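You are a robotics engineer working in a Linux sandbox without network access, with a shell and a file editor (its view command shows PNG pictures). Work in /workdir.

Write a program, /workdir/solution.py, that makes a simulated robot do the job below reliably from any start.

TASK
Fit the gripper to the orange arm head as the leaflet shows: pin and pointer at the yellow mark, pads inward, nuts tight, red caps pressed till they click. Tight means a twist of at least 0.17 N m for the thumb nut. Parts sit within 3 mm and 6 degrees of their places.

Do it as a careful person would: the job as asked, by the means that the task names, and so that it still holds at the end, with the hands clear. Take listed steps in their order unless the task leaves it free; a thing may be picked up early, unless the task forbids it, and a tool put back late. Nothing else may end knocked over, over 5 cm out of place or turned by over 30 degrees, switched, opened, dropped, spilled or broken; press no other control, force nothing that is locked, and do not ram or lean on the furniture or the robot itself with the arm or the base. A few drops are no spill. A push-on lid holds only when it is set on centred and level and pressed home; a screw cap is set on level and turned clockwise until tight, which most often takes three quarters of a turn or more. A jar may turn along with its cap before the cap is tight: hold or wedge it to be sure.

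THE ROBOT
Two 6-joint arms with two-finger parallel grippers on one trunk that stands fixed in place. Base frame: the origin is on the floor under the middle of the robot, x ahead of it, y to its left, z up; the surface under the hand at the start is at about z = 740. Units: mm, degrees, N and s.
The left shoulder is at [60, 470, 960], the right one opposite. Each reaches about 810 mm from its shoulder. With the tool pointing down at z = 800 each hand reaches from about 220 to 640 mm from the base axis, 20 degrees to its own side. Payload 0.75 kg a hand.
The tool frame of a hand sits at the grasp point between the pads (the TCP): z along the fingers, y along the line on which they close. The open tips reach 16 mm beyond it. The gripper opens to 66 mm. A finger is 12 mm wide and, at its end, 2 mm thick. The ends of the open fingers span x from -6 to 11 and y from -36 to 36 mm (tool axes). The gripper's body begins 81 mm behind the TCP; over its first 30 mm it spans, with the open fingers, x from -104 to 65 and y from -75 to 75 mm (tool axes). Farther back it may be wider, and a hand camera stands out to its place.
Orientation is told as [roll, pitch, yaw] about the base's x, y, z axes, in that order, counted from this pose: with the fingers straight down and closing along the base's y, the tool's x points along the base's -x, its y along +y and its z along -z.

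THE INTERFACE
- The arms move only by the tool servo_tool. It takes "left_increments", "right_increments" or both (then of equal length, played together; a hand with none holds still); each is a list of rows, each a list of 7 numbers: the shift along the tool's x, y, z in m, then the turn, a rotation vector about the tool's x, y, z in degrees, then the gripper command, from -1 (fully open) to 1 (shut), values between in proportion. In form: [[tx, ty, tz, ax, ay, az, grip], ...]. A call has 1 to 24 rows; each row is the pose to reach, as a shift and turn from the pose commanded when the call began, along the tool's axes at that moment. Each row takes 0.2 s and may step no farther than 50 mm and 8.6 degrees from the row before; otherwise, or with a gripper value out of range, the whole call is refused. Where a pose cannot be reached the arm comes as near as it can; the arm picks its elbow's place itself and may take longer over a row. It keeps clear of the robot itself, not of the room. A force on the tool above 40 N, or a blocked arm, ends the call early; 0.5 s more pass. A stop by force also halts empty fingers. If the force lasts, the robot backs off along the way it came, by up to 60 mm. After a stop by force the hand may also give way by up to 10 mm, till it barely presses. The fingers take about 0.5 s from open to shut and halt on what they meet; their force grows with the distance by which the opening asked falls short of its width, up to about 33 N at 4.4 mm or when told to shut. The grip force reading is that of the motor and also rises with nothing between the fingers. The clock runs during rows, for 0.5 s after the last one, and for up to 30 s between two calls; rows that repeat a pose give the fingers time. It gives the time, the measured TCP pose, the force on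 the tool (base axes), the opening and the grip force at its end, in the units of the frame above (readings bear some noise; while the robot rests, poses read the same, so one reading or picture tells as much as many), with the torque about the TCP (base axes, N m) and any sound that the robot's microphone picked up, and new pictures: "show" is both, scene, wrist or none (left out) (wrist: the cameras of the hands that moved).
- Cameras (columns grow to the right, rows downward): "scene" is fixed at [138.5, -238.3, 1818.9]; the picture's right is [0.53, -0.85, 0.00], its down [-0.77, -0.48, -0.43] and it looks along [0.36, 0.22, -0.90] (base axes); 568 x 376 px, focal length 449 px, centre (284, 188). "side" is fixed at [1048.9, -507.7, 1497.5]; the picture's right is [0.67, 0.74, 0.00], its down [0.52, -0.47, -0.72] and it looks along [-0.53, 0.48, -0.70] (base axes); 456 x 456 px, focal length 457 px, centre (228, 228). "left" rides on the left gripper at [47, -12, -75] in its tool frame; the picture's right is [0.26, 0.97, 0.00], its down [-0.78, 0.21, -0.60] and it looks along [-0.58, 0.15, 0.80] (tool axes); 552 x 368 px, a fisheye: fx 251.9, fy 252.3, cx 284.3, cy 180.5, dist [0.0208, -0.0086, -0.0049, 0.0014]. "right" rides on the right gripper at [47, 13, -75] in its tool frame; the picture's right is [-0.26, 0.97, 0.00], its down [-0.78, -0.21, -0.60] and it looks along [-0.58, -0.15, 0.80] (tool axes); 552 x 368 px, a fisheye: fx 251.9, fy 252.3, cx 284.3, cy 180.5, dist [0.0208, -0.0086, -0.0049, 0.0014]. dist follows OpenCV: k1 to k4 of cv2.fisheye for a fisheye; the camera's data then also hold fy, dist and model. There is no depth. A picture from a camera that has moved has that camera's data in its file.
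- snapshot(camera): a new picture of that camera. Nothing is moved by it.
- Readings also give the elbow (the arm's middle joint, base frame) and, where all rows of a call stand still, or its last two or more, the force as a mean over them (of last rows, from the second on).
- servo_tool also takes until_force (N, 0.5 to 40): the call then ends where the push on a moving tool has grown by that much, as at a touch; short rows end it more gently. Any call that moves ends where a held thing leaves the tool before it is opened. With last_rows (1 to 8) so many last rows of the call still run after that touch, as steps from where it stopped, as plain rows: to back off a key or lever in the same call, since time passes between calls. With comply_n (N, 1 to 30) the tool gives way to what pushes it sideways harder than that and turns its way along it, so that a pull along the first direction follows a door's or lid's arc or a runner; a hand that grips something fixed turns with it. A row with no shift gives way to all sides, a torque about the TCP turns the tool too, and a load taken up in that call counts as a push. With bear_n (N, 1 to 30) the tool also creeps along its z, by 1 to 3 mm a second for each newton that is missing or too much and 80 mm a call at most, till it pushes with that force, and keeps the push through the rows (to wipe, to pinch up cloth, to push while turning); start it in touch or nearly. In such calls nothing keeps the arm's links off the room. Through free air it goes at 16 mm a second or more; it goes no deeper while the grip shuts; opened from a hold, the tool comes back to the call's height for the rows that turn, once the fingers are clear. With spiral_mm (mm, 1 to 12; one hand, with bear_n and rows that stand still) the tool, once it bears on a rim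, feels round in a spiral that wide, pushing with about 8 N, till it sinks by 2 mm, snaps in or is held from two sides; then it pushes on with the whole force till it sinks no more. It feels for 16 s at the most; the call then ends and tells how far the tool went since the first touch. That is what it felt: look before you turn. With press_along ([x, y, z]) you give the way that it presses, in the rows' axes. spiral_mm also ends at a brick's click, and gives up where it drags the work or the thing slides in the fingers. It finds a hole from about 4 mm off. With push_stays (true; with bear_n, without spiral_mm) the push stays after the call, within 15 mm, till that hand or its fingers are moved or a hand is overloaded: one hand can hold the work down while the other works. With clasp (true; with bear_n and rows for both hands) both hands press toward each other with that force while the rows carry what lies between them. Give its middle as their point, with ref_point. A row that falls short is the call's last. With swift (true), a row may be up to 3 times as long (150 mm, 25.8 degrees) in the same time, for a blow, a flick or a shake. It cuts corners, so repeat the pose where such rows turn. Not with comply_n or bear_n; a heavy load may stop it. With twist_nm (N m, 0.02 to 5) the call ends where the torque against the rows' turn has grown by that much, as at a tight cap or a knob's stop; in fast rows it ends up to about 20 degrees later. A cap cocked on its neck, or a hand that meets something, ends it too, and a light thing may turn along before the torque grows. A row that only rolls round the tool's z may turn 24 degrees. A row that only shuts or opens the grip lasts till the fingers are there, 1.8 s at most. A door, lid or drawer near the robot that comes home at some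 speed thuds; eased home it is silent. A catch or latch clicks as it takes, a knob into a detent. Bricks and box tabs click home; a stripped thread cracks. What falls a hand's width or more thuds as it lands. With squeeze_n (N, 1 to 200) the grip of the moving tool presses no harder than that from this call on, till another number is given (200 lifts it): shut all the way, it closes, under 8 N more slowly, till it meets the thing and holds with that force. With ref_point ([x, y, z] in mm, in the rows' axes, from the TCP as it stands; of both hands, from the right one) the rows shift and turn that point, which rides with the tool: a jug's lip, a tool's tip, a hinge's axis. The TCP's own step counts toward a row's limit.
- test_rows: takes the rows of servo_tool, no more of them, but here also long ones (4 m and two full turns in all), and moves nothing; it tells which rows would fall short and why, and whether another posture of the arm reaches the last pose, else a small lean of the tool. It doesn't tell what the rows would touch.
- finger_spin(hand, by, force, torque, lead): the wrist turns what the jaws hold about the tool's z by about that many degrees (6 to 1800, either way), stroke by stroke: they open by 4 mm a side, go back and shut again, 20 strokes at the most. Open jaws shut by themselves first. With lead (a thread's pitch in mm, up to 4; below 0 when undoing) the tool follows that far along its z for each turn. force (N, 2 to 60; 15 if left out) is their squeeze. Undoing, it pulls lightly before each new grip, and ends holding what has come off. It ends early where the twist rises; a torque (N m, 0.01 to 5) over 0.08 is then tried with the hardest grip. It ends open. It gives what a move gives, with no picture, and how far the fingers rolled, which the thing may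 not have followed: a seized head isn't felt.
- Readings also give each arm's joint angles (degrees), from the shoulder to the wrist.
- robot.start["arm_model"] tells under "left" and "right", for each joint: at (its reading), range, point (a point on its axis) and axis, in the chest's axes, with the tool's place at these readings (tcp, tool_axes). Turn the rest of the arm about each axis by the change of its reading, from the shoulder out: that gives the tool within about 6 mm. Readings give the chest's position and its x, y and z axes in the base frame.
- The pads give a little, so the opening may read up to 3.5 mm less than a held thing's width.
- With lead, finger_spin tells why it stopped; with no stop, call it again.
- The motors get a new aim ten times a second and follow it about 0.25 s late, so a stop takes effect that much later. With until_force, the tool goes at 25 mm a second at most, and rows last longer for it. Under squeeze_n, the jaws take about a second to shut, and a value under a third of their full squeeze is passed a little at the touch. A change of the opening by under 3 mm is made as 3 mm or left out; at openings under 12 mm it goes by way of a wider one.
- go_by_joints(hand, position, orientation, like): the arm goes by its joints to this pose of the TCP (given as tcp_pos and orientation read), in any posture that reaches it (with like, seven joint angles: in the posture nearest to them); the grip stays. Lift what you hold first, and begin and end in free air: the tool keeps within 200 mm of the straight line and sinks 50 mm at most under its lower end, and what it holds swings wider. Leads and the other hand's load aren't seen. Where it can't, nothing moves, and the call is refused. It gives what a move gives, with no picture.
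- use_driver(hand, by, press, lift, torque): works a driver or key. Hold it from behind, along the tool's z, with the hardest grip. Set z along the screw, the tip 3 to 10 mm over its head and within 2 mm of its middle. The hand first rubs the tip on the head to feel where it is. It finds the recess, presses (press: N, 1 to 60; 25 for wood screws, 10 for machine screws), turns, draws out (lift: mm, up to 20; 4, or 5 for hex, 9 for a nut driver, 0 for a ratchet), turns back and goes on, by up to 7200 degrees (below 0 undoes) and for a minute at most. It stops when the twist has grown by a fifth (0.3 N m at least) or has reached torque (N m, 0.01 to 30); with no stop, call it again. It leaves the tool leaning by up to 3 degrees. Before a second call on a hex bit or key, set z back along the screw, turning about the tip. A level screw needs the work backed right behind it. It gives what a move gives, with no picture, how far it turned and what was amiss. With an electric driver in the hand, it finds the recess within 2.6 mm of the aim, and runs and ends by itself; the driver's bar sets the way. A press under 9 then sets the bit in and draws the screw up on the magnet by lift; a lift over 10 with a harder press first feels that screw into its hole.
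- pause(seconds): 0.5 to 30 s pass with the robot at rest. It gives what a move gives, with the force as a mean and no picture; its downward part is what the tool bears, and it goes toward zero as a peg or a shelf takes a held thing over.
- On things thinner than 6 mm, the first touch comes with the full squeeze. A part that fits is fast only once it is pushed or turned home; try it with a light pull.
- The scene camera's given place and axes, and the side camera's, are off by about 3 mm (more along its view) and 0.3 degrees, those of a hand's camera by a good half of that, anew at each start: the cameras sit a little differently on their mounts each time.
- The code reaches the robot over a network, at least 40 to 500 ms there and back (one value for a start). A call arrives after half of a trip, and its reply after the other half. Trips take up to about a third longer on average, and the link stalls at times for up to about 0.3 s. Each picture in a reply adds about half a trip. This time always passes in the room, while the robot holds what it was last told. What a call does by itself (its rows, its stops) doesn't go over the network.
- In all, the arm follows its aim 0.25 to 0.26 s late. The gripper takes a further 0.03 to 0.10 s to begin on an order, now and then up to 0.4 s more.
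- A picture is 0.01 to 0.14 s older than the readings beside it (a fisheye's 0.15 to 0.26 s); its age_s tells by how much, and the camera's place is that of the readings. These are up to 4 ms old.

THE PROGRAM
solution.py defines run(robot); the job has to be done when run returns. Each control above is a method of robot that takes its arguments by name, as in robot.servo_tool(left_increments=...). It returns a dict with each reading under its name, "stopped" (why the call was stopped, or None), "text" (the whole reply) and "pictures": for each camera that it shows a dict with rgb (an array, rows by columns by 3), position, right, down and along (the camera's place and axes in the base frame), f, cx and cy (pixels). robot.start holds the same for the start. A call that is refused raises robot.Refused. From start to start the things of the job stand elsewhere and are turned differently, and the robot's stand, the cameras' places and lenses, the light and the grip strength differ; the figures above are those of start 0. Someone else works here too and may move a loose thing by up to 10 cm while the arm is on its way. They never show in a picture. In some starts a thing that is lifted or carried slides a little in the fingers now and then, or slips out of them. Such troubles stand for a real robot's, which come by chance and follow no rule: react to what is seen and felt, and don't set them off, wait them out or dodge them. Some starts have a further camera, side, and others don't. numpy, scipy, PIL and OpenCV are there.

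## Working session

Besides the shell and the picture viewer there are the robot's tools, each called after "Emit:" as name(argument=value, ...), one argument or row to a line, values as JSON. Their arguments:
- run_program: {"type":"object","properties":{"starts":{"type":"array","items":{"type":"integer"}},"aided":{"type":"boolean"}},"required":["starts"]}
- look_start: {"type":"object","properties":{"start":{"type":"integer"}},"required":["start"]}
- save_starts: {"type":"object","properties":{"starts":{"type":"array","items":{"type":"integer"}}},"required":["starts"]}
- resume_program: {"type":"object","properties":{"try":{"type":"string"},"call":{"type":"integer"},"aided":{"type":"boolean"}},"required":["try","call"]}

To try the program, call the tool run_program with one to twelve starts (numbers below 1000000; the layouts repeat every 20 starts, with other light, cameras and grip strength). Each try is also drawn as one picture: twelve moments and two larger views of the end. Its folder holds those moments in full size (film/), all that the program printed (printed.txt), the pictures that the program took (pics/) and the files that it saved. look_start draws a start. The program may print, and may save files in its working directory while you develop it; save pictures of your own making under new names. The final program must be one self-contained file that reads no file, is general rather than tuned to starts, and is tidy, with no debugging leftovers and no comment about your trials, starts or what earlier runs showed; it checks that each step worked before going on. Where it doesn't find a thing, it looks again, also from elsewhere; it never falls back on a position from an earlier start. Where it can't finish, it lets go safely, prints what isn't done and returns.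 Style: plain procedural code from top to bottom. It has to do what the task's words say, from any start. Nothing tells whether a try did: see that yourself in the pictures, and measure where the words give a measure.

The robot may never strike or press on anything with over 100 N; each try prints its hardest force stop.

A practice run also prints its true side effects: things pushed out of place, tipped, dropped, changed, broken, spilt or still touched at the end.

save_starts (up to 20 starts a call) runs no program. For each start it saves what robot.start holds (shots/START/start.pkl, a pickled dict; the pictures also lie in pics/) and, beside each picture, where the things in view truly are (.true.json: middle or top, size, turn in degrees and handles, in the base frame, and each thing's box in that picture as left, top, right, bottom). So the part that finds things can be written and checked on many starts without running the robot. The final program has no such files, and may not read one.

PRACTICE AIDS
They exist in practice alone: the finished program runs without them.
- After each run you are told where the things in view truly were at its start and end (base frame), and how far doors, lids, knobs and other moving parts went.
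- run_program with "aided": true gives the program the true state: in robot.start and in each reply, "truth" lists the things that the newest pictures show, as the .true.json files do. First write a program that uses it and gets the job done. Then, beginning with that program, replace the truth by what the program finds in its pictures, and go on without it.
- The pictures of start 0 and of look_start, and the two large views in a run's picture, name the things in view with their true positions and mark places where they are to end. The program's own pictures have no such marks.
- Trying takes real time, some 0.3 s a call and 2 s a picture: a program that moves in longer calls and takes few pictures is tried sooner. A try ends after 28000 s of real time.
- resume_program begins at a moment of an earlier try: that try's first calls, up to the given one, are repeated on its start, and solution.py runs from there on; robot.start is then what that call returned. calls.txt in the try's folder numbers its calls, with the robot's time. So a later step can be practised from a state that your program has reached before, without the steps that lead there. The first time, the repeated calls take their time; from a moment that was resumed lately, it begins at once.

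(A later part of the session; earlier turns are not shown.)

```bash
cd /workdir && cat src/d_motion.py src/e_plan.py
```

```text
# ---------------------------------------------------------------- what is known

world = {}  # the robot, its last readings, the head's pose, and the things on the table and on the head
arms = {}  # for each hand: its last command, its calibration, how its joints trail, and what it holds


def ask(control, **arguments):
    reply = getattr(world["robot"], control)(**arguments)
    if "left_tcp_pos" in reply:
        world["reading"] = reply
    for sound in re.findall("snap|click|pop", str(reply.get("heard", ""))):
        world["clicked"] = sound != "pop"
    return reply


def reading(hand, name):
    return np.array(world["reading"][f"{hand}_{name}"], float)


def read_pose(hand):
    T = pose(reading(hand, "tcp_pos"))
    T[:3, :3] = Rotation.from_euler("xyz", reading(hand, "orientation"), degrees=True).as_matrix()
    return T @ DOWN


def read_joints(hand):
    """The joint readings, sharpened with the finer reading of the tool's pose."""
    q = np.delete(reading(hand, "joint angles"), 2)
    J = jacobian(hand, q)
    return q + np.linalg.solve(J.T @ J + 0.5 * np.eye(6), J.T @ difference(read_pose(hand), forward(hand, q)))


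def joints(hand):
    return read_joints(hand) + arms[hand]["offsets"]


def tool(hand):
    return forward(hand, joints(hand))


def head_model():
    """The head with the parts fitted so far, in its own frame."""
    return HEAD + [s for kind, seat in world["fitted"] for s in placed(MODELS[kind], seat)]


def obstacles(but=None):
    loose = [dict(s, margin=3) for part in world["loose"] if part is not but for s in placed(MODELS[part["kind"]], part["pose"])]
    return placed(head_model(), world["head"]) + loose + [ROBOT_STAND]


def look(camera):
    """A new view from the scene camera or from a hand's camera."""
    picture = ask("snapshot", camera=camera)["pictures"][camera]
    table = table_colour(picture["rgb"])
    if table is not None:
        world["greens"].setdefault(camera, []).append(table)
    greens = world["greens"].get(camera, [np.array([117.0, 150, 122])])
    view = make_view(picture, camera_pose(picture), np.median(greens, 0))
    if camera in HANDS:
        view.update(joints=read_joints(camera), tool=tool(camera), pose=tool(camera) @ arms[camera]["mount"],
                    jaws=jaw_solids(reading(camera, "grip_width")))
    return view


# ---------------------------------------------------------------- keeping clear

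def filled(corners, spacing):
    """Points along a closed outline."""
    return np.concatenate([np.linspace(a, b, int(norm(b - a) / spacing) + 1, endpoint=False)
                           for a, b in zip(corners, np.roll(corners, -1, 0))])


def box_points(x0, x1, y0, y1, z0, z1, spacing=14):
    axes = [np.linspace(a, b, int((b - a) / spacing) + 2) for a, b in ((x0, x1), (y0, y1), (z0, z1))]
    grid = np.stack(np.meshgrid(*axes), -1).reshape(-1, 3)
    return grid[((grid == grid.min(0)) | (grid == grid.max(0))).any(1)]


JAW_POINTS = np.concatenate([filled(jaw_corners([np.interp(-z, -JAW[:, 0], column) for column in JAW.T], 0, 1), 4 - z / 12)
                             for z in (15.5, 12, 8, 4, 0, -4, -9, -14, -20, -26, -32, -38, -46, -52, -58, -68, -80)])
PALM_POINTS = np.concatenate([box_points(-24, 24, -75, 75, -111, -81), box_points(38, 66, -25, 25, -96, -70, 10),
                              box_points(-105, -55, -28, 28, -145, -100), box_points(-34, 34, -34, 34, -235, -125, 40)])


def hand_points(opening, load=None):
    """Points on the hand and on what it holds, in the tool frame, and the room that each should keep."""
    jaw = JAW_POINTS + [0, opening / 2, 0]
    points = np.concatenate([jaw, jaw * [1, -1, 1], PALM_POINTS])
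    room = 0.06 * np.maximum(norm(points[:, [0, 2]] - TIP[[0, 2], 3], axis=1) - 40, 0)
    if load:
        outline = edge_points(MODELS[load["kind"]], np.array([1.0, 0, 0]), 10)[0]
        points, room = np.r_[points, carried(load["pose"], outline)], np.r_[room, np.zeros(len(outline))]
    return points, room


def clearance(T, shape, solids):
    """The least room left between the hand's shape at this pose and the table, the walls or the solids."""
    points, room = carried(T, shape[0]), shape[1]
    low, high = points.min(0) - 30, points.max(0) + 30
    near = [s for s in solids if s["z"][1] > low[2] and (s["centre"] + s["radius"] > low[:2]).all()
            and (s["centre"] - s["radius"] < high[:2]).all()]
    walls = [np.maximum(on_map(grid, points), points[:, 2] - top) - 4 for top, grid in world["walls"]]
    return (np.minimum.reduce([distances(near, points), points[:, 2] - TABLE_Z, *walls]) - room).min()


def strain(hand, T):
    """How awkward this tool pose is for the arm; infinite where it is out of reach."""
    stretch = norm(wrist_reach(hand, T))
    if stretch > 599 or stretch < 210:
        return np.inf
    q = backward(hand, T)
    spare = np.minimum(q - JOINT_LOW, JOINT_HIGH - q)
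    if spare.min() < 9 or q[4] < 16 or abs(q[3]) > 125:
        return np.inf
    return (max(stretch - 560, 0) / 26) ** 2 + (max(40 - q[4], 0) / 16) ** 2 + (q[3] / 90) ** 2 + (q[5] / 200) ** 2


def within_reach(hand, T, stretch=600.5):
    """The pose, drawn in towards the shoulder where it lies too far out."""
    d = wrist_reach(hand, T)
    share = min(np.sqrt(max(stretch ** 2 - d[2] ** 2, 0)) / np.hypot(d[0], d[1]), 1)
    return pose((share - 1) * d * [1, 1, 0]) @ T


def straight(hand, start, goal, step):
    """Joint angles along the straight way from one tool pose to another."""
    way = difference(goal @ TIP, start @ TIP)
    count = int(max(norm(way[:3]) / step, norm(way[3:]) * 4 / step)) + 1
    poses = [pose((start @ TIP)[:3, 3] + share * way[:3], share * way[3:]) @ pose(turn=twist(start)[3:]) @ inv(TIP)
             for share in np.arange(1, count + 1) / count]
    return [backward(hand, within_reach(hand, T)) for T in poses]


def swing(hand, start, end, step):
    """Joint angles along the even way from one posture to another."""
    poses = [forward(hand, q) for q in np.linspace(start, end, 9)]
    ways = np.array([difference(b, a) for a, b in zip(poses, poses[1:])])
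    count = int(max(8 * norm(ways[:, :3], axis=1).max(), 40 * norm(ways[:, 3:], axis=1).max(), 5 * abs(end - start).max()) / step) + 1
    return list(np.linspace(start, end, count + 1)[1:])


def route(hand, goal):
    """A way to the goal that keeps clear of everything: up, across and down again, no higher than it has to."""
    arm, start, solids = arms[hand], tool(hand), obstacles()
    shape, step = hand_points(reading(hand, "grip_width"), arm["load"]), 24 if arm["load"] else 34
    ends = np.array([start[:3, 3], goal[:3, 3]])
    least = min(clearance(T, shape, solids) for T in (start, goal))
    best = (-np.inf, None)
    for level in range(int(ends[:, 2].min()), 1180, 30):
        up, over = (within_reach(hand, raised(T, max(level - T[2, 3], 0))) for T in (start, goal))
        path = straight(hand, start, up, step * 0.6)
        path += swing(hand, path[-1], backward(hand, over), step) + straight(hand, over, goal, step * 0.6)
        spare = np.inf
        for q in [q for a, b in zip([path[0]] + path, path) for q in ((a + b) / 2, b)]:
            T = forward(hand, q)
            wanted = min(22, least - 1 + 0.35 * norm(ends[:, :2] - T[:2, 3], axis=1).min())
            spare = min(spare, clearance(T, shape, solids) - wanted, (q - JOINT_LOW).min() - 5, (JOINT_HIGH - q).min() - 5)
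            if spare < best[0]:
                break
        if spare >= 0:
            return path
        best = max(best, (spare, path), key=lambda option: option[0])
    if best[0] < -6:
        raise Trouble(f"the {hand} hand has no clear way")
    return best[1]


# ---------------------------------------------------------------- moving
# Each joint sags under its load and, by friction, stops short of its command; the commands allow for both. Rows count
# from the commanded pose, which is not told, so it is reckoned anew after each free move.

WEIGHT = dict(plate=0.25, body=1.3)  # as a share of an arm link's
STIFFNESS = np.array([2.4, 3.5, 2.4, 0.5, 0.5, 0.5])  # N m for a degree


def trail(hand, q):
    """For each joint in this posture: how far it sags beyond its command, and how far friction holds it back."""
    frames, load = links(hand, q), arms[hand]["load"]
    points = np.array([F[:3, 3] for F in frames])
    masses = ((1, (points[1] + points[2]) / 2, 2), (1, (points[2] + points[3]) / 2, 3), (1.2, (3 * points[5] + points[6]) / 4, 6),
              (WEIGHT.get(load["kind"], 0) if load else 0, points[6], 6))
    lever = -sum(mass * jacobian(hand, q, point)[2] * (np.arange(6) < count) for mass, point, count in masses)
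    return lever * [0, 0.066, 0.07, 0.4, 0.3, 0], abs(lever) * [0, 0.028, 0.012, 0, 0, 0] + [0.31, 0.17, 0.34, 0.05, 0.08, 0.18]


def send(hand, poses, **options):
    """Command these poses of the tool, one for each row. Gives the last reply."""
    arm, steps = arms[hand], []
    for T in poses:
        last = steps[-1] if steps else arm["sent"]
        way = twist(inv(last) @ T)
        count = int(max(norm(way[:3]) / 48, norm(way[3:]) / 8.3)) + 1
        steps += [last @ pose(way[:3] * i / count, way[3:] * i / count) for i in range(1, count + 1)]
    for first in range(0, len(steps), 24):
        batch = steps[first:first + 24]
        rows = [[*(twist(inv(arm["sent"]) @ T) * [1e-3, 1e-3, 1e-3, 1, 1, 1]).tolist(), 1 - arm["opening"] / 33] for T in batch]
        reply = ask("servo_tool", **{f"{hand}_increments": rows}, **options)
        arm["sent"] = batch[-1]
        if reply["stopped"]:
            arm["sent"] = read_pose(hand)
            break
        if "out of reach" in reply["text"]:
            arm["sent"] = forward(hand, read_joints(hand) - trail(hand, joints(hand))[0])
            return dict(reply, stopped="out of reach")
    return reply


def follow(hand, path, free=True, push=0.0, **options):
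    """Take the joints along this path, which is free if it ends in free air, with a downward push (N) for all or each row."""
    arm, here, way, commands = arms[hand], joints(hand), np.zeros(6), []
    for q, force in zip(path, np.broadcast_to(push, len(path))):
        moves = abs(q - here) > 0.025
        way, here = np.where(moves, np.sign(q - here), way), np.where(moves, q, here)
        sag, friction = trail(hand, q)
        torques = -force * np.degrees(jacobian(hand, q, (forward(hand, q) @ TIP)[:3, 3])[2]) / 1000
        commands.append(q - arm["offsets"] - sag + way * friction + torques / STIFFNESS)
    reply = send(hand, [forward(hand, q) for q in commands], **options)
    if free and not reply["stopped"]:
        miss = joints(hand) - path[-1]
        chance = np.clip(miss, -0.5, 0.5) * [0.2, 0.2, 0.2, 0.5, 0.5, 0.5] * abs(way) + np.clip(miss, -friction, friction) * (way == 0)
        arm["sent"] = forward(hand, commands[-1] + miss - chance)
    return reply


def glide(hand, goal, step=8.0, **options):
    return follow(hand, straight(hand, tool(hand), goal, step), **options)


def travel(hand, goal):
    for other in HANDS:
        if other != hand and norm(goal[:3, 3] - rest_pose(hand)[:3, 3]) > 1:
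            park(other)
    reply = follow(hand, route(hand, goal))
    if reply["stopped"]:
        raise Trouble(f"the {hand} arm was stopped: {reply['stopped']}")


def settle(hand, goal, point=TIP, within=0.8, tries=4):
    """Bring a point of the tool to where it lies at the goal; its height matters least. Gives the miss that is left."""
    weight = np.array([1, 1, 0.3, 1, 1, 1])
    for attempt in range(tries + 1):
        q = joints(hand)
        now = forward(hand, q) @ point
        miss = difference(goal @ point, now) * weight
        if attempt == tries or max(norm(miss[:3]), norm(miss[3:])) < within:
            return norm(miss[:3])
        J = jacobian(hand, q, now[:3, 3]) * weight[:, None]
        step = np.linalg.solve(J.T @ J + 0.1 * np.eye(6), J.T @ miss)
        follow(hand, [q + step / 2, q + step])


def grip(hand, opening, rows=3, **options):
    """Open or shut the fingers while the arm rests."""
    arms[hand]["opening"] = float(np.clip(opening, 0, 66))
    return send(hand, [arms[hand]["sent"]] * rows, **options)


def vantages(hand, kind, T, distance, solids):
    """Tool poses from which this hand's camera sees a part at this pose well, best first and well apart."""
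    middle = carried(T, extent(MODELS[kind])[0])
    outline = carried(T, edge_points(MODELS[kind], np.array([1.0, 0, 0]), 8)[0]) + [0, 0, 1]
    heading, shape, options, chosen = np.degrees(np.arctan2(*(middle - shoulder(hand))[1::-1])), hand_points(66), [], []
    for yaw, lean, more in itertools.product(range(-75, 76, 25), (-30, -10, 10, 25, 40, 55), (0, 30, 70)):
        stand = tool_at(middle, heading + yaw, lean) @ pose((0.25 * (distance + more), 0, -distance - more))
        if np.isfinite(strain(hand, stand)) and clearance(stand, shape, solids) > 15:
            eye = (stand @ arms[hand]["mount"])[:3, 3]
            hidden = (cast(solids, eye, outline - eye)[0] < 1).mean()
            options.append((0.4 * strain(hand, stand) + 8 * hidden + more / 40 + (lean / 50) ** 2, stand, eye))
    for _, stand, eye in sorted(options, key=lambda option: option[0]):
        if all(norm(eye - other) > 90 for _, other in chosen):
            chosen.append((stand, eye))
    return [stand for stand, _ in chosen]


def look_from(hand, stand):
    travel(hand, stand)
    grip(hand, 66, 2)
    return look(hand)


def rest_pose(hand):
    return tool_at((100, 225 * SIDE[hand], 1030), -80 * SIDE[hand])


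def take_over(hand):
    """Go to the rest pose by the joints; from then on the commanded pose is known."""
    T = rest_pose(hand)
    ask("go_by_joints", hand=hand, position=T[:3, 3].tolist(),
        orientation=Rotation.from_matrix((T @ DOWN)[:3, :3]).as_euler("xyz", degrees=True).tolist())
    arms[hand]["sent"] = T


def park(hand):
    if norm(tool(hand)[:3, 3] - rest_pose(hand)[:3, 3]) > 60:
        travel(hand, rest_pose(hand))
        take_over(hand)


# ---------------------------------------------------------------- calibration
# The joints stand some degrees from where they are read. Pictures of the flange tell by how much.

def refine_calibration():
    """Fit the head's pose, the joints' offsets and the cameras' mounts to all sightings of the head."""
    def unpack(x):
        own = {hand: (y[:6], arms[hand]["given mount"] @ pose(y[6:9], y[9:])) for hand, y in zip(HANDS, x[4:].reshape(2, 12))}
        return upright(*x[:4]), own

    def misses(x):
        head, own = unpack(x)
        seen = [weight @ twist(inv(head) @ forward(hand, q + own[hand][0]) @ own[hand][1] @ T)
                for hand, q, T, weight in world["sightings"]]
        return np.r_[np.concatenate(seen), (x - world["first guess"]) / spread]

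    spread = np.r_[7, 7, 1, 0.4, np.tile([1, 1, 1, 4, 4, 4, 1.2, 1.2, 1.2, 0.2, 0.2, 0.2], 2)]
    world["calibration"] = least_squares(misses, world["calibration"], loss="soft_l1", f_scale=2, x_scale=spread, max_nfev=12).x
    world["head"], own = unpack(world["calibration"])
    for hand in HANDS:
        arms[hand]["offsets"], arms[hand]["mount"] = own[hand]


def sight_head(hand, view, rough):
    """Measure the head in this view and add that to the calibration. Tells whether it was seen well."""
    model, T = head_model(), world["head"]
    axis = pose(view["pose"][:3, 3]) @ pose(turn=twist(view["tool"])[3:])
    turns = (-6, -3, 0, 3, 6) if rough else (0,)
    T = max((match_colours(view, model, axis @ pose(turn=(0, 0, turn)) @ inv(axis) @ T, 54 if rough else 24, on_table=False)
             for turn in turns), key=lambda match: match[0])[1]
    starts = [T @ pose(turn=(0, 0, turn)) for turn in (0, -3, 3)] + [world["head"]]
    T = max((fit_edges(view, model, T, (10, 10, 10, 4, 4, 4), (8, 6, 4, 3, 2, 1.5)) for T in starts), key=lambda fit: fit[0])[1]
    found, T, information = fit_edges(view, model, T, (10, 10, 10, 4, 4, 4), (2, 1.5, 1, 1))
    if found < 0.6:
        return False
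    doubt = 4 * inv(information + 1e-4 * np.eye(6)) + np.diag([0.25, 0.25, 0.25, 0.05, 0.05, 0.05]) ** 2
    world["sightings"].append((hand, view["joints"], inv(view["pose"]) @ T, np.linalg.cholesky(inv(doubt)).T))
    refine_calibration()
    return True


def calibrate(hand):
    """Look at the flange from several postures that differ as much as possible."""
    centre, solids, shape = world["head"][:3, 3], obstacles(), hand_points(66)
    heading = np.degrees(np.arctan2(*(centre - shoulder(hand))[1::-1]))
    stands = [(yaw, lean, back) for yaw in (0, -35, 35, -65, 65) for lean in (25, 10, 35, -10) for back in (125, 85)]
    poses = [tool_at(centre, heading + yaw, lean) @ pose((-22, 0, -back)) for yaw, lean, back in stands]
    poses = [within_reach(hand, T, 585) for T in poses if norm(within_reach(hand, T, 585)[:3, 3] - T[:3, 3]) < 50]
    poses = [T for T in poses if strain(hand, T) < 4.5 and clearance(T, shape, solids) > 22]
    tried, good = [], 0
    while good < 5 and len(tried) < min(len(poses), 12):
        aim = max(poses, key=lambda T: min(norm(backward(hand, T) - q) for q in tried)) if good else poses[len(tried)]
        tried.append(backward(hand, aim))
        good += sight_head(hand, look_from(hand, within_reach(hand, raised(aim, 0 if good else 20))), rough=good < 2)
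    if good < 3:
        raise Trouble(f"the {hand} hand's camera does not see the flange well")


# ---------------------------------------------------------------- keeping track of the loose parts

# The steps of the leaflet: each part and its seat on the head.
STEPS = [("pin", upright(0, -PIN_Y, -14.5)), ("ring", upright(0, 0, -13.5)), ("plate", upright(0, 0, 0, -90)),
         ("body", upright(0, 0, 12, -90)), ("washer", upright(0, -STUD_Y, 20)), ("washer", upright(0, STUD_Y, 20)),
         ("nut", upright(0, -STUD_Y, 29)), ("nut", upright(0, STUD_Y, 29)),
         ("finger", upright(POST_X, 0, 59.5, -90)), ("finger", upright(-POST_X, 0, 59.5, 90)),
         ("cap", upright(POST_X, 0, 71.7)), ("cap", upright(-POST_X, 0, 71.7))]


def kinds_left():
    return [kind for kind, _ in STEPS[len(world["fitted"]):]]


def head_solids():
    return placed(head_model(), world["head"])


def on_table(part):
    return part["pose"][2, 3] < TABLE_Z + 5


def overlap(a, b):
    middle = carried(a["pose"], extent(MODELS[a["kind"]])[0] * [1, 1, 0])
    return distances(placed(MODELS[b["kind"]], b["pose"]), middle[None])[0] < 8


def note_parts(view):
    """Bring the list of loose parts up to date with this view."""
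    head = head_solids()
    known = [dict(part, fresh=True) for part in find_parts(view, sorted(set(kinds_left())), head, world["walls"])]
    for part in world["loose"]:
        kind, T = part["kind"], part["pose"]
        if not on_table(part) or norm(T[:3, 3] - view["pose"][:3, 3]) > 420 or share_shown(view, kind, T, obstacles(part)) < 0.7:
            known.append(dict(part, fresh=False))
        elif match_colours(view, MODELS[kind], T, 12, head)[0] > 0.45:
            known.append(dict(part, fresh=True, sure=0.8 * part["sure"]))
    world["loose"] = kept = []
    for part in sorted(known, key=lambda part: -part["sure"]):
        spare = kinds_left().count(part["kind"]) - [other["kind"] for other in kept].count(part["kind"])
        if spare > 0 and part["sure"] > 0.25 and not any(overlap(part, other) or overlap(other, part) for other in kept):
            kept.append(part)


def overview(hand, variant):
    """Views of the table on this hand's side, from places that differ with the variant."""
    y, yaw = ((250, 0), (130, -25), (370, 15), (60, -50))[variant % 4]
    views = []
    for x, lean in ((260, 0), (390, 0), (500, 5)):
        T = within_reach(hand, tool_at((x - 15 * (variant % 3), y * SIDE[hand], 985), yaw * SIDE[hand], lean), 590)
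        if np.isfinite(strain(hand, T)):
            views.append(look_from(hand, T))
    return views


def search(kind):
    """Look over the table, from ever new places, till a part of this kind is known."""
    for _ in range(8):
        if any(part["kind"] == kind for part in world["loose"]):
            return
        world["searches"] += 1
        for view in overview(HANDS[world["searches"] % 2], world["searches"] // 2):
            note_parts(view)
    raise Trouble(f"the {kind} was not found")


# ---------------------------------------------------------------- choosing a hand and a grip
# The flange lies at the edge of the arms' reach, so the tool mostly has to lean. A part that no hand can both take and
# fit is first set down in a better place.

# Where the fingertips go on each part, the tool's turns on it (a round part takes any), and its width there.
HOLDS = {"pin": [((0, 0, 15.3), (0,), 12)], "ring": [((0, 0, 14.8), (0,), 28)], "plate": [((0, 0, 2), (0, 180), 50)],
         "body": [((0, 0, 20), (90, 270), 40), ((29, 0, 1.5), (0, 180), 32), ((-29, 0, 1.5), (0, 180), 32)],
         "washer": [((0, 0, 1.5), (0,), 22)], "nut": [((0, 0, 11), (0,), 24)],
         "finger": [((0, -19.6, 33), (90, 270), 24), ((0, -21.6, 35), (0, 180), 12.7)], "cap": [((0, 0, 6), (0,), 18)]}
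LEANS = (0, 8, 16, 24, 31, 38, 44, 50, -12, -24, -36)
FLAT_LEANS = (58, 65, 72, 79, 86)  # a cap behind its finger can only be reached from the side

# How far above its seat each part first meets what takes it.
DEPTH = dict(pin=14.5, ring=13.5, plate=37, body=25, washer=17, nut=8, finger=21, cap=9.5)
HOVER = 7.0
FIRST_TURN = 40  # a nut is turned this far before the fingers first let go of it


def grasps(kind):
    """All ways to hold a part: the tool's pose in the part's frame, the width, and how far the fingers open to let go."""
    ways = []
    for point, yaws, width in HOLDS[kind]:
        for yaw, lean in itertools.product(yaws, LEANS + (FLAT_LEANS if kind == "cap" else ())):
            shift = (4, 0, 3) if lean in FLAT_LEANS else (0, 0, 5 * abs(np.sin(np.radians(lean))))
            ways.append(dict(tool=tool_at(np.add(point, shift), yaw, lean), width=width, lean=lean, name=(point, yaw, lean),
                             free=width + (0 if lean in FLAT_LEANS else 7), effort=(lean / 45) ** 2 + abs(point[0]) / 10))
    return ways


def best_stand(hand, kind, grasp, T, shape, solids, onward=pose((0, 0, 40))):
    """The cost of holding a part at this pose and of taking it onward from there, and the tool's best pose for that."""
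    options = []
    for turn in range(0, 360, 4 if grasp["lean"] in FLAT_LEANS else 15) if kind in ROUND else (0,):
        stand = T @ pose(turn=(0, 0, turn)) @ grasp["tool"]
        cost = strain(hand, stand)
        options.append(((cost + strain(hand, T @ onward @ inv(T) @ stand)) / 2 if np.isfinite(cost) else cost, stand))
    best = (np.inf, None)
    for cost, stand in sorted(options, key=lambda option: option[0]):
        if cost >= best[0]:
            break
        if clearance(stand, shape, solids) > 0.2:
            cost += (max(6 - clearance(raised(stand, 6), shape, solids), 0) / 2) ** 2
            best = min(best, (cost, stand), key=lambda option: option[0])
    return best


def free_spots(kind, solids):
    """Poses on the table, near its middle, where this part would stand clear of the others."""
    radius = extent(MODELS[kind])[1]
    places = np.array([(x, y, TABLE_Z) for x in range(270, 560, 20) for y in range(-400, 401, 20)], float)
    room = np.minimum.reduce([distances(solids, places), on_map(world["walls"][0][1], places), on_map(world["table"], places) - 15])
    rank = np.hypot(places[:, 0] - 330, places[:, 1]) - 3 * np.minimum(room - radius, 45)
    spots = []
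    for place in places[[i for i in np.argsort(rank) if room[i] > 0.85 * radius + 8]]:
        if len(spots) < 8 and all(norm(place - other) > 70 for other in spots):
            spots.append(place)
    if kind == "cap":
        spots += list(carried(world["head"], [(-47, 43, 0), (-47, -43, 0), (47, 43, 0), (47, -43, 0)]))
    return [upright(*place, yaw) for place in spots for yaw in ((0,) if kind in ROUND else range(0, 360, 30))]


def plan(part, seat):
    """The next move of this part: the hand, the grasp, where the tool takes it and leaves it, and a spot if it is only moved."""
    kind, solids, takes, fits = part["kind"], obstacles(part), [], []
    onward = pose((0, 0, DEPTH[kind] + HOVER), (0, 0, -FIRST_TURN if kind == "nut" else 0))
    for grasp in grasps(kind):
        wide, narrow = hand_points(min(grasp["width"] + 16, 66)), hand_points(grasp["free"])
        narrow = [np.concatenate(both) for both in zip(narrow, hand_points(grasp["width"] - 3))]
        for hand in HANDS:
            take, start = best_stand(hand, kind, grasp, part["pose"], wide, solids)
            fit, end = best_stand(hand, kind, grasp, world["head"] @ seat, narrow, solids, onward)
            take += grasp["effort"] + 1.5 * world["tried"].count((hand, grasp["name"]))
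            takes.append(dict(cost=take, hand=hand, grasp=grasp, start=start, end=end, shape=wide, spot=None))
            fits.append(dict(takes[-1], cost=2 * fit + grasp["effort"]))
    best = min((dict(take, cost=take["cost"] + fit["cost"]) for take, fit in zip(takes, fits)), key=lambda move: move["cost"])

    def by_way_of(spot, moves):
        found = dict(cost=np.inf)
        for move in sorted(moves, key=lambda move: move["cost"]):
            if move["cost"] >= min(found["cost"], best["cost"]):
                break
            cost, stand = best_stand(move["hand"], kind, move["grasp"], spot, move["shape"], solids)
            found = min(found, dict(move, cost=move["cost"] + cost, end=stand, spot=spot), key=lambda move: move["cost"])
        return found

    detour = 4 + 4 * world["detours"]
    for spot in free_spots(kind, solids):
        if best["cost"] > detour + min(move["cost"] for move in takes) + min(move["cost"] for move in fits):
            first = by_way_of(spot, takes)
            if np.isfinite(first["cost"]):
                first["cost"] += by_way_of(spot, fits)["cost"] + detour
                best = min(best, first, key=lambda move: move["cost"])
    return best
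```

```bash
cd /workdir && cat src/f_job.py
```

```text
# ---------------------------------------------------------------- measuring close by

def measure_head(view, seat, others=()):
    """The head's pose as this view shows it, surest near this seat."""
    head = world["head"]
    return fit_edges(view, head_model(), head, (2, 2, 1.5, 0.4, 0.4, 0.5), (6, 4, 3, 2, 1.5, 1), others, head @ seat)[1]


def locate(view, kind, near, heights=(0,)):
    """Look for a part at about this pose on the head, or at one of these heights straight above it.

    Gives how well it shows, its pose on the head, and the head's pose.
    """
    model, options = MODELS[kind], []
    head = measure_head(view, near, placed(model, world["head"] @ near))
    solids, spread = placed(head_model(), head), (0.25, 0.25, 3) if len(heights) > 1 else (2, 2, 0.2)
    for height in heights:
        found, T, _ = fit_edges(view, model, head @ raised(near, height), (*spread, 0.3, 0.3, 1), (5, 3, 2, 1.5, 1), solids)
        colours = match_colours(view, model, T, 0.5, solids, on_table=False)[0]
        score = found * min(colours / 0.55, 1) * (1 if height == heights[0] else 0.9)
        options.append((score, inv(head) @ T, head))
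    return max(options, key=lambda option: option[0])


def inspect(hand, kind, seat, heights):
    """Look at a seat from where the hand is and, till the part shows clearly there, from other places. Gives as locate."""
    best = locate(look(hand), kind, seat, heights)
    if best[0] < 0.68:
        for stand in vantages(hand, kind, world["head"] @ seat, 50 + extent(MODELS[kind])[1], obstacles())[:3]:
            best = max(best, locate(look_from(hand, stand), kind, seat, heights), key=lambda option: option[0])
            if best[0] >= 0.68:
                break
    return best


def holding(hand):
    load = arms[hand]["load"]
    return load is not None and abs(reading(hand, "grip_width") - load["width"] + 1) < 4.5


def measure_load(hand, view):
    """Measure where the held part sits between the fingers. It counts as having slid only where that fits clearly better."""
    load = arms[hand]["load"]
    if not holding(hand):
        raise Trouble(f"the {load['kind']} is not between the fingers")
    model, T, tip = MODELS[load["kind"]], view["tool"] @ load["pose"], view["tool"] @ TIP
    best = fit_edges(view, model, T, (1, 1, 1, 0.2, 0.2, 0.3), (4, 3, 2, 1.5, 1, 1), pivot=tip)[:2]
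    slides = [(0, 0, 0), (0, 4, 0), (0, 8, 0), (0, -4, 0), (-4, 0, 0), (4, 0, 0), (4, 4, 0), (0, 0, 10), (0, 0, -10)]
    fits = [fit_edges(view, model, tip @ pose((x, 0, z), (0, turn, 0)) @ inv(tip) @ T, (3, 1, 3, 1, 6, 1), (5, 3, 2, 1.5, 1), pivot=tip)[:2]
            for x, z, turn in slides]
    slid = max(fits, key=lambda fit: fit[0])
    found, T = slid if slid[0] > best[0] + 0.14 else best
    load["pose"] = inv(view["tool"]) @ T
    return found


# ---------------------------------------------------------------- taking a part and setting it down

def choose(kind, seat):
    """The part of this kind that is easiest to fit, freshly seen from close by, and its next move."""
    for part in world["loose"]:
        part["fresh"] = False
    for attempt in range(7):
        search(kind)
        options = [(part, plan(part, seat)) for part in world["loose"] if part["kind"] == kind]
        part, move = min(options, key=lambda option: option[1]["cost"] - 1.5 * option[0]["fresh"] - 5 * option[0]["sure"])
        if not np.isfinite(move["cost"]):
            raise Trouble(f"no hand can take and fit the {kind}")
        hand = move["hand"]
        if not on_table(part) or part["fresh"] and norm(tool(hand)[:3, 3] - part["pose"][:3, 3]) < 250:
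            return part, move
        stands = vantages(hand, kind, part["pose"], 75 + 0.7 * extent(MODELS[kind])[1], obstacles(part))
        if not stands:
            return part, move
        note_parts(look_from(hand, stands[attempt // 2 % len(stands)]))
    raise Trouble(f"the {kind} was not seen from close by")


def take(part, move):
    """Measure the part from just above, grip it and lift it."""
    hand, grasp, kind = move["hand"], move["grasp"], part["kind"]
    part["pose"], opening = move["start"] @ inv(grasp["tool"]), min(grasp["width"] + 16, 66)
    grip(hand, max(opening, 32), 1)
    travel(hand, raised(move["start"], 26))
    settle(hand, raised(move["start"], 26), within=2, tries=2)
    if on_table(part):
        score, T = measure_part(look(hand), kind, part["pose"], obstacles(part))
    else:
        score, T, head = locate(look(hand), kind, inv(world["head"]) @ part["pose"])
        T = head @ T
    change = twist(inv(part["pose"]) @ T)
    if score < 0.55 or norm(change[:3]) > 14 or abs(change[5]) > 15:
        part["sure"] -= 0.3
        raise Trouble(f"the {kind} is not where it was seen")
    stand = T @ grasp["tool"]
    settle(hand, raised(stand, 22), within=1, tries=3)
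    grip(hand, opening, 1)
    glide(hand, stand, 4, free=False)
    if (tool(hand) - stand)[2, 3] < 7:
        settle(hand, stand, within=1.1, tries=3)
    if (tool(hand) - stand)[2, 3] > 4:
        glide(hand, raised(stand, 30))
        raise Trouble(f"the fingers did not get down to the {kind}")
    grip(hand, 0, 4)
    held = inv(tool(hand)) @ T
    held[1, 3] = inv(grasp["tool"])[1, 3] + OFF_CENTRE
    arms[hand]["load"] = dict(grasp, kind=kind, pose=pose(held[:3, 3], twist(inv(grasp["tool"]))[3:]))
    if not holding(hand):
        let_go(hand)
        raise Trouble(f"the fingers missed the {kind}")
    world["loose"] = [other for other in world["loose"] if other is not part]
    glide(hand, raised(stand, 30 if on_table(part) else DEPTH[kind] + 12), 6)
    measure_load(hand, look(hand))


def height_above(hand, place):
    return (inv(place) @ tool(hand) @ arms[hand]["load"]["pose"])[2, 3]


def lower(hand, place, height, push=None):
    """Take the held part to this height above its place, and push down there. Gives the height that it has got to.

    The arm only moves up or down. The wrist, which has the least friction, makes up for what the part is off to the side.
    Without a push, the move is taken to end in free air.
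    """
    start, level = tool(hand), [0, 1, 5]
    held = start @ arms[hand]["load"]["pose"]
    miss, J = difference(raised(place, height), held), jacobian(hand, joints(hand), held[:3, 3])[:, 3:]
    trim = 0.7 * np.linalg.solve(J[level].T @ J[level] + 0.4 * np.eye(3), J[level].T @ miss[level])
    path = [q + np.r_[0, 0, 0, trim] for q in straight(hand, start, raised(start, miss[2] - J[2] @ trim), 2.0)]
    forces = list(np.linspace(0, push, 4 + int(push / 4))) if push else []
    follow(hand, path + path[-1:] * len(forces), push is None, [0] * len(path) + forces)
    if not holding(hand):
        raise Trouble(f"the {arms[hand]['load']['kind']} has left the fingers")
    return height_above(hand, place)


def let_go(hand):
    """Open the fingers a little and draw them back."""
    load = arms[hand]["load"]
    grip(hand, max(load["free"], load["width"] + 2.5), 3)
    arms[hand]["load"] = None
    glide(hand, raised(tool(hand) @ pose((0, 0, -40)), 8), 6)


def set_down(hand, place):
    """Stand the held part at this pose, on the table or on the flange."""
    load = arms[hand]["load"]
    travel(hand, raised(place, 20) @ inv(load["pose"]))
    measure_load(hand, look(hand))
    settle(hand, raised(place, 14) @ inv(load["pose"]), load["pose"], 1.5, 2)
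    lower(hand, place, 6)
    if lower(hand, place, -1, 1.5) > 6:
        lower(hand, place, 40, 0)
        raise Trouble(f"something is in the way of the {load['kind']}")
    let_go(hand)
    part = dict(kind=load["kind"], pose=place, sure=0.75)
    if not on_table(part):
        near = locate(look(hand), part["kind"], inv(world["head"]) @ place)[1]
        part["pose"] = world["head"] @ upright(*near[:2, 3], 0)
    world["loose"].append(part)


def put_aside(hand):
    """Stand the held part on a free spot."""
    load, solids = arms[hand]["load"], obstacles()
    grasp, shape = dict(load, tool=inv(load["pose"])), hand_points(min(load["width"] + 16, 66))
    for height in (0, 2.5, 5):
        cost, stand = min((best_stand(hand, load["kind"], grasp, raised(spot, height), shape, solids)
                           for spot in free_spots(load["kind"], solids)), key=lambda option: option[0], default=(np.inf, None))
        if np.isfinite(cost):
            return set_down(hand, raised(stand @ load["pose"], -height))
    raise Trouble(f"there is no place to set the {load['kind']} down")


# ---------------------------------------------------------------- fitting a part

def sight_seat(hand, seat):
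    """Measure the held part and the head in one picture. Gives the seat's pose."""
    load, view = arms[hand]["load"], look(hand)
    measure_load(hand, view)
    held = view["tool"] @ load["pose"]
    place = measure_head(view, seat, placed(MODELS[load["kind"]], held)) @ seat
    if load["kind"] in ROUND:
        load["pose"] = load["pose"] @ pose(turn=(0, 0, yaw_of(inv(held) @ place)))
    return place


def align(hand, seat):
    """Hold the part just above its seat, by sight. Gives the seat's pose as seen from there."""
    load = arms[hand]["load"]
    place, height = world["head"] @ seat, DEPTH[load["kind"]] + HOVER
    for _ in range(4):
        stand = place @ inv(load["pose"])
        if norm(wrist_reach(hand, raised(stand, height))) > 603 or clearance(stand, hand_points(load["width"] - 2), head_solids()) < -2.5:
            raise Trouble(f"the {load['kind']} cannot be fitted as it is held")
        if off_centre(hand, place) > 8:
            travel(hand, raised(stand, height + 8))
        settle(hand, raised(stand, height), load["pose"], 1.8, 3)
        place = sight_seat(hand, seat)
        miss = twist(inv(raised(place, height)) @ tool(hand) @ load["pose"])
        if norm(miss[:2]) < 4 and norm(miss[3:]) < 2:
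            settle(hand, raised(place, height - 1) @ inv(load["pose"]), load["pose"], 1.6, 2)
            return place
    raise Trouble(f"the {load['kind']} does not come to rest over its seat")


def off_centre(hand, place):
    return norm((tool(hand) @ arms[hand]["load"]["pose"] - place)[:2, 3])


def enter(hand, place):
    """Lower the held part onto its seat and push lightly. Tells whether it has gone in; a nut, whether its thread has taken."""
    kind = arms[hand]["load"]["kind"]
    depth = DEPTH[kind]
    for _ in range(3):
        lower(hand, place, min(height_above(hand, place) - 0.5, depth + 3))
        if off_centre(hand, place) < 1 or height_above(hand, place) < depth + 2:
            break
    height = lower(hand, place, depth - 2, 2.5)
    if kind == "nut":
        return off_centre(hand, place) < 1.7 and start_thread(hand, place)
    if height > depth - 4.5:
        height = lower(hand, place, height - 1.5, 4)
    return height < depth - 4


def slide_home(hand, place):
    """Take a part that has gone in down to its seat, pushing a little harder where it sticks. Tells whether it got there."""
    height, push = height_above(hand, place), 2
    while height > 1.5 and push < 9:
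        before, height = height, lower(hand, place, max(height - 9, -1), push)
        push += 2 * (before - height < 1.5)
    return lower(hand, place, height, 0) < 4


def press_home(hand, place):
    """Press the held cap down, ever harder, then ease off. Tells whether it clicked."""
    for force in (6, 12, 16, 21, 27):
        if not world["clicked"]:
            lower(hand, place, height_above(hand, place) - 1, force)
    lower(hand, place, height_above(hand, place), 0)
    return world["clicked"]


def insert(hand, seat):
    """Put the held part into its seat; a nut only onto its stud. Where it lands on the rim, lift it and try again nearby."""
    kind, world["clicked"] = arms[hand]["load"]["kind"], False
    for aim in [(0, 0)] * 3 + [(1, 0), (-1, 0), (0, 1), (0, -1), (0, 0), (-1.6, -1), (1.6, 1), (1.6, -1), (-1.6, 1)]:
        place = pose((*aim, 0)) @ align(hand, seat)
        if enter(hand, place):
            if kind == "nut" or (press_home if kind == "cap" else slide_home)(hand, place):
                return
        lower(hand, tool(hand) @ arms[hand]["load"]["pose"], DEPTH[kind] + HOVER - height_above(hand, place), 0)
    raise Trouble(f"the {kind} does not go into its seat")


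# ---------------------------------------------------------------- turning a nut
# The tool leans, so it swings round the stud's axis, stroke by stroke. Once the nut is tight, the fingers slip on it.

PITCH = 1.25
TIGHT = 0.18  # N m, over what the strokes on the running nut take


def turn(hand, place, angle, push=0.0):
    """Swing the tool clockwise round the stud, following the thread. Gives the twist that it holds at the end."""
    T, axis = tool(hand), pose(place[:3, 3])
    poses = [axis @ pose((0, 0, -step * PITCH / 360), (0, 0, -step)) @ inv(axis) @ T for step in range(8, angle + 1, 8)]
    follow(hand, [backward(hand, within_reach(hand, T, 603)) for T in poses], False, push)
    return reading(hand, "torque")[2]


def start_thread(hand, place):
    """Give the held nut its first turn, and try it with a light pull. Tells whether it stays on its stud."""
    turn(hand, place, FIRST_TURN, 2)
    start = tool(hand)
    glide(hand, raised(start, 4), 2, free=False, push=-3)
    if (tool(hand) - start)[2, 3] > 2.5 and holding(hand):
        return False
    glide(hand, start, free=False)
    return True


def longest_stroke(hand, place):
    """The tool's yaws and its lean for the longest clockwise stroke that this hand can make on a nut."""
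    heading = np.degrees(np.arctan2(*(place[:3, 3] - shoulder(hand))[1::-1]))
    solids, shape, best = obstacles(), hand_points(34), ([], 0)
    for lean in (0, 8, 16, 24, 31, 38):
        yaws = []
        for yaw in np.arange(heading + 88, heading - 89, -8):
            T = tool_at(place[:3, 3] + [0, 0, 12], yaw, lean)
            yaws = yaws + [yaw] if strain(hand, raised(T, DEPTH["nut"])) < 6 and clearance(T, shape, solids) > 1.5 else []
            if len(yaws) > len(best[0]) + 2 * (lean > 16):
                best = (yaws, lean)
    return best


def tighten(seat):
    """Screw down the nut that stands on this stud till it takes the twist asked for."""
    strokes = {hand: longest_stroke(hand, world["head"] @ seat) for hand in HANDS}
    hand = max(HANDS, key=lambda hand: len(strokes[hand][0]))
    yaws, lean = strokes[hand]
    if len(yaws) < 4:
        raise Trouble("no hand can turn the nut")
    above = tool_at((world["head"] @ seat)[:3, 3] + [0, 0, 48], yaws[len(yaws) // 2], lean)
    grip(hand, 34, 1)
    travel(hand, above)
    score, nut, head = locate(look(hand), "nut", seat, (7, 3.5, 0))
    place, left = (head, np.clip((nut - seat)[2, 3], 0, 8)) if score > 0.55 else (world["head"], 7)
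    place, way, twists, tight = place @ seat, yaws[len(yaws) // 2::-1], [], 0
    glide(hand, tool_at(place[:3, 3] + [0, 0, 12 + left], way[0], lean), 5)
    while tight < 2 and left > -4:
        poses = [tool_at(place[:3, 3] + [0, 0, 12 + max(left, 0)], yaw, lean) for yaw in way]
        follow(hand, [backward(hand, T) for T in poses])
        settle(hand, poses[-1], within=1.5, tries=2)
        grip(hand, 0, 3)
        if abs(reading(hand, "grip_width") - 23) > 3:
            break
        twists.append(turn(hand, place, 8 * (len(yaws) - 1)))
        tight += left < 2.5 and twists[-1] > TIGHT + min(np.median(twists), 0.1)
        grip(hand, 34, 2)
        left, way = left - 8 * (len(yaws) - 1) * PITCH / 360, yaws[::-1]
    grip(hand, 34, 1)
    glide(hand, raised(tool(hand), 40), 6)
    score, nut, _ = inspect(hand, "nut", seat, (0, 3.5, 7))
    if not tight or score < 0.55 or (nut - seat)[2, 3] > 2:
        raise Trouble("the nut is not tight")


# ---------------------------------------------------------------- the job

def bring(kind, seat):
    """Take a part of this kind to its seat, by way of other spots if need be, and check that it sits there."""
    world["detours"] = 0
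    while True:
        part, move = choose(kind, seat)
        hand, place = move["hand"], move["end"] @ inv(move["grasp"]["tool"])
        world["tried"].append((hand, move["grasp"]["name"]))
        take(part, move)
        if move["spot"] is None:
            break
        set_down(hand, place)
        world["tried"].pop()
        world["detours"] += 1
    insert(hand, inv(world["head"]) @ place)
    let_go(hand)
    score, T, _ = inspect(hand, kind, seat, (7, 3.5) if kind == "nut" else np.arange(0, DEPTH[kind] + 2, 4))
    if score < 0.55:
        raise Trouble(f"the {kind} does not show in its seat")
    if kind != "nut" and norm((T - seat)[:3, 3]) > 3.5:
        world["loose"].append(dict(kind=kind, pose=world["head"] @ T, sure=1.0))
        raise Trouble(f"the {kind} is not down in its seat")


def free_hands():
    """Set down what the hands still hold after a step that did not work."""
    for hand in HANDS:
        if holding(hand):
            put_aside(hand)
        arms[hand]["load"] = None


def persist(step, *arguments, tries=5):
    """Do a step, and do it again where it does not work."""
    for attempt in range(1, tries + 1):
        try:
            free_hands()
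            return step(*arguments)
        except (Trouble, world["robot"].Refused) as trouble:
            if attempt == tries:
                raise Trouble(trouble)
            print(f"Trying again: {trouble}")


def begin(robot):
    world.update(robot=robot, reading=robot.start, greens={}, fitted=[], loose=[], walls=[], sightings=[], searches=1, clicked=False)
    for hand in HANDS:
        mount = pose((47.15, -12.5 * SIDE[hand], -75.4), twist(inv(read_pose(hand)) @ camera_pose(robot.start["pictures"][hand]))[3:])
        arms[hand] = {"given mount": mount, "mount": mount, "offsets": np.zeros(6), "load": None, "opening": 66.0}


def survey():
    """Find the head, calibrate both arms on it, and map the table and the parts."""
    for hand in HANDS:
        take_over(hand)
    views = [look("scene")]
    score, head = find_head(views[0])
    world.update(head=head, calibration=np.r_[head[:3, 3], yaw_of(head), np.zeros(24)])
    world["first guess"] = world["calibration"].copy()
    for hand in HANDS:
        calibrate(hand)
        views += overview(hand, 0)
    world["table"], world["walls"] = map_table(views, head_solids())
    for view in views[1:]:
        note_parts(view)


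def fit_part(kind, seat):
    world["tried"] = []
    persist(bring, kind, seat)
    if kind == "nut":
        persist(tighten, seat, tries=3)
    world["fitted"].append((kind, seat))


def run(robot):
    begin(robot)
    try:
        persist(survey, tries=2)
        for kind, seat in STEPS:
            fit_part(kind, seat)
    except Trouble as trouble:
        print(f"Not done: {', '.join(kinds_left())} ({trouble})")
    for hand in HANDS:
        park(hand)
```

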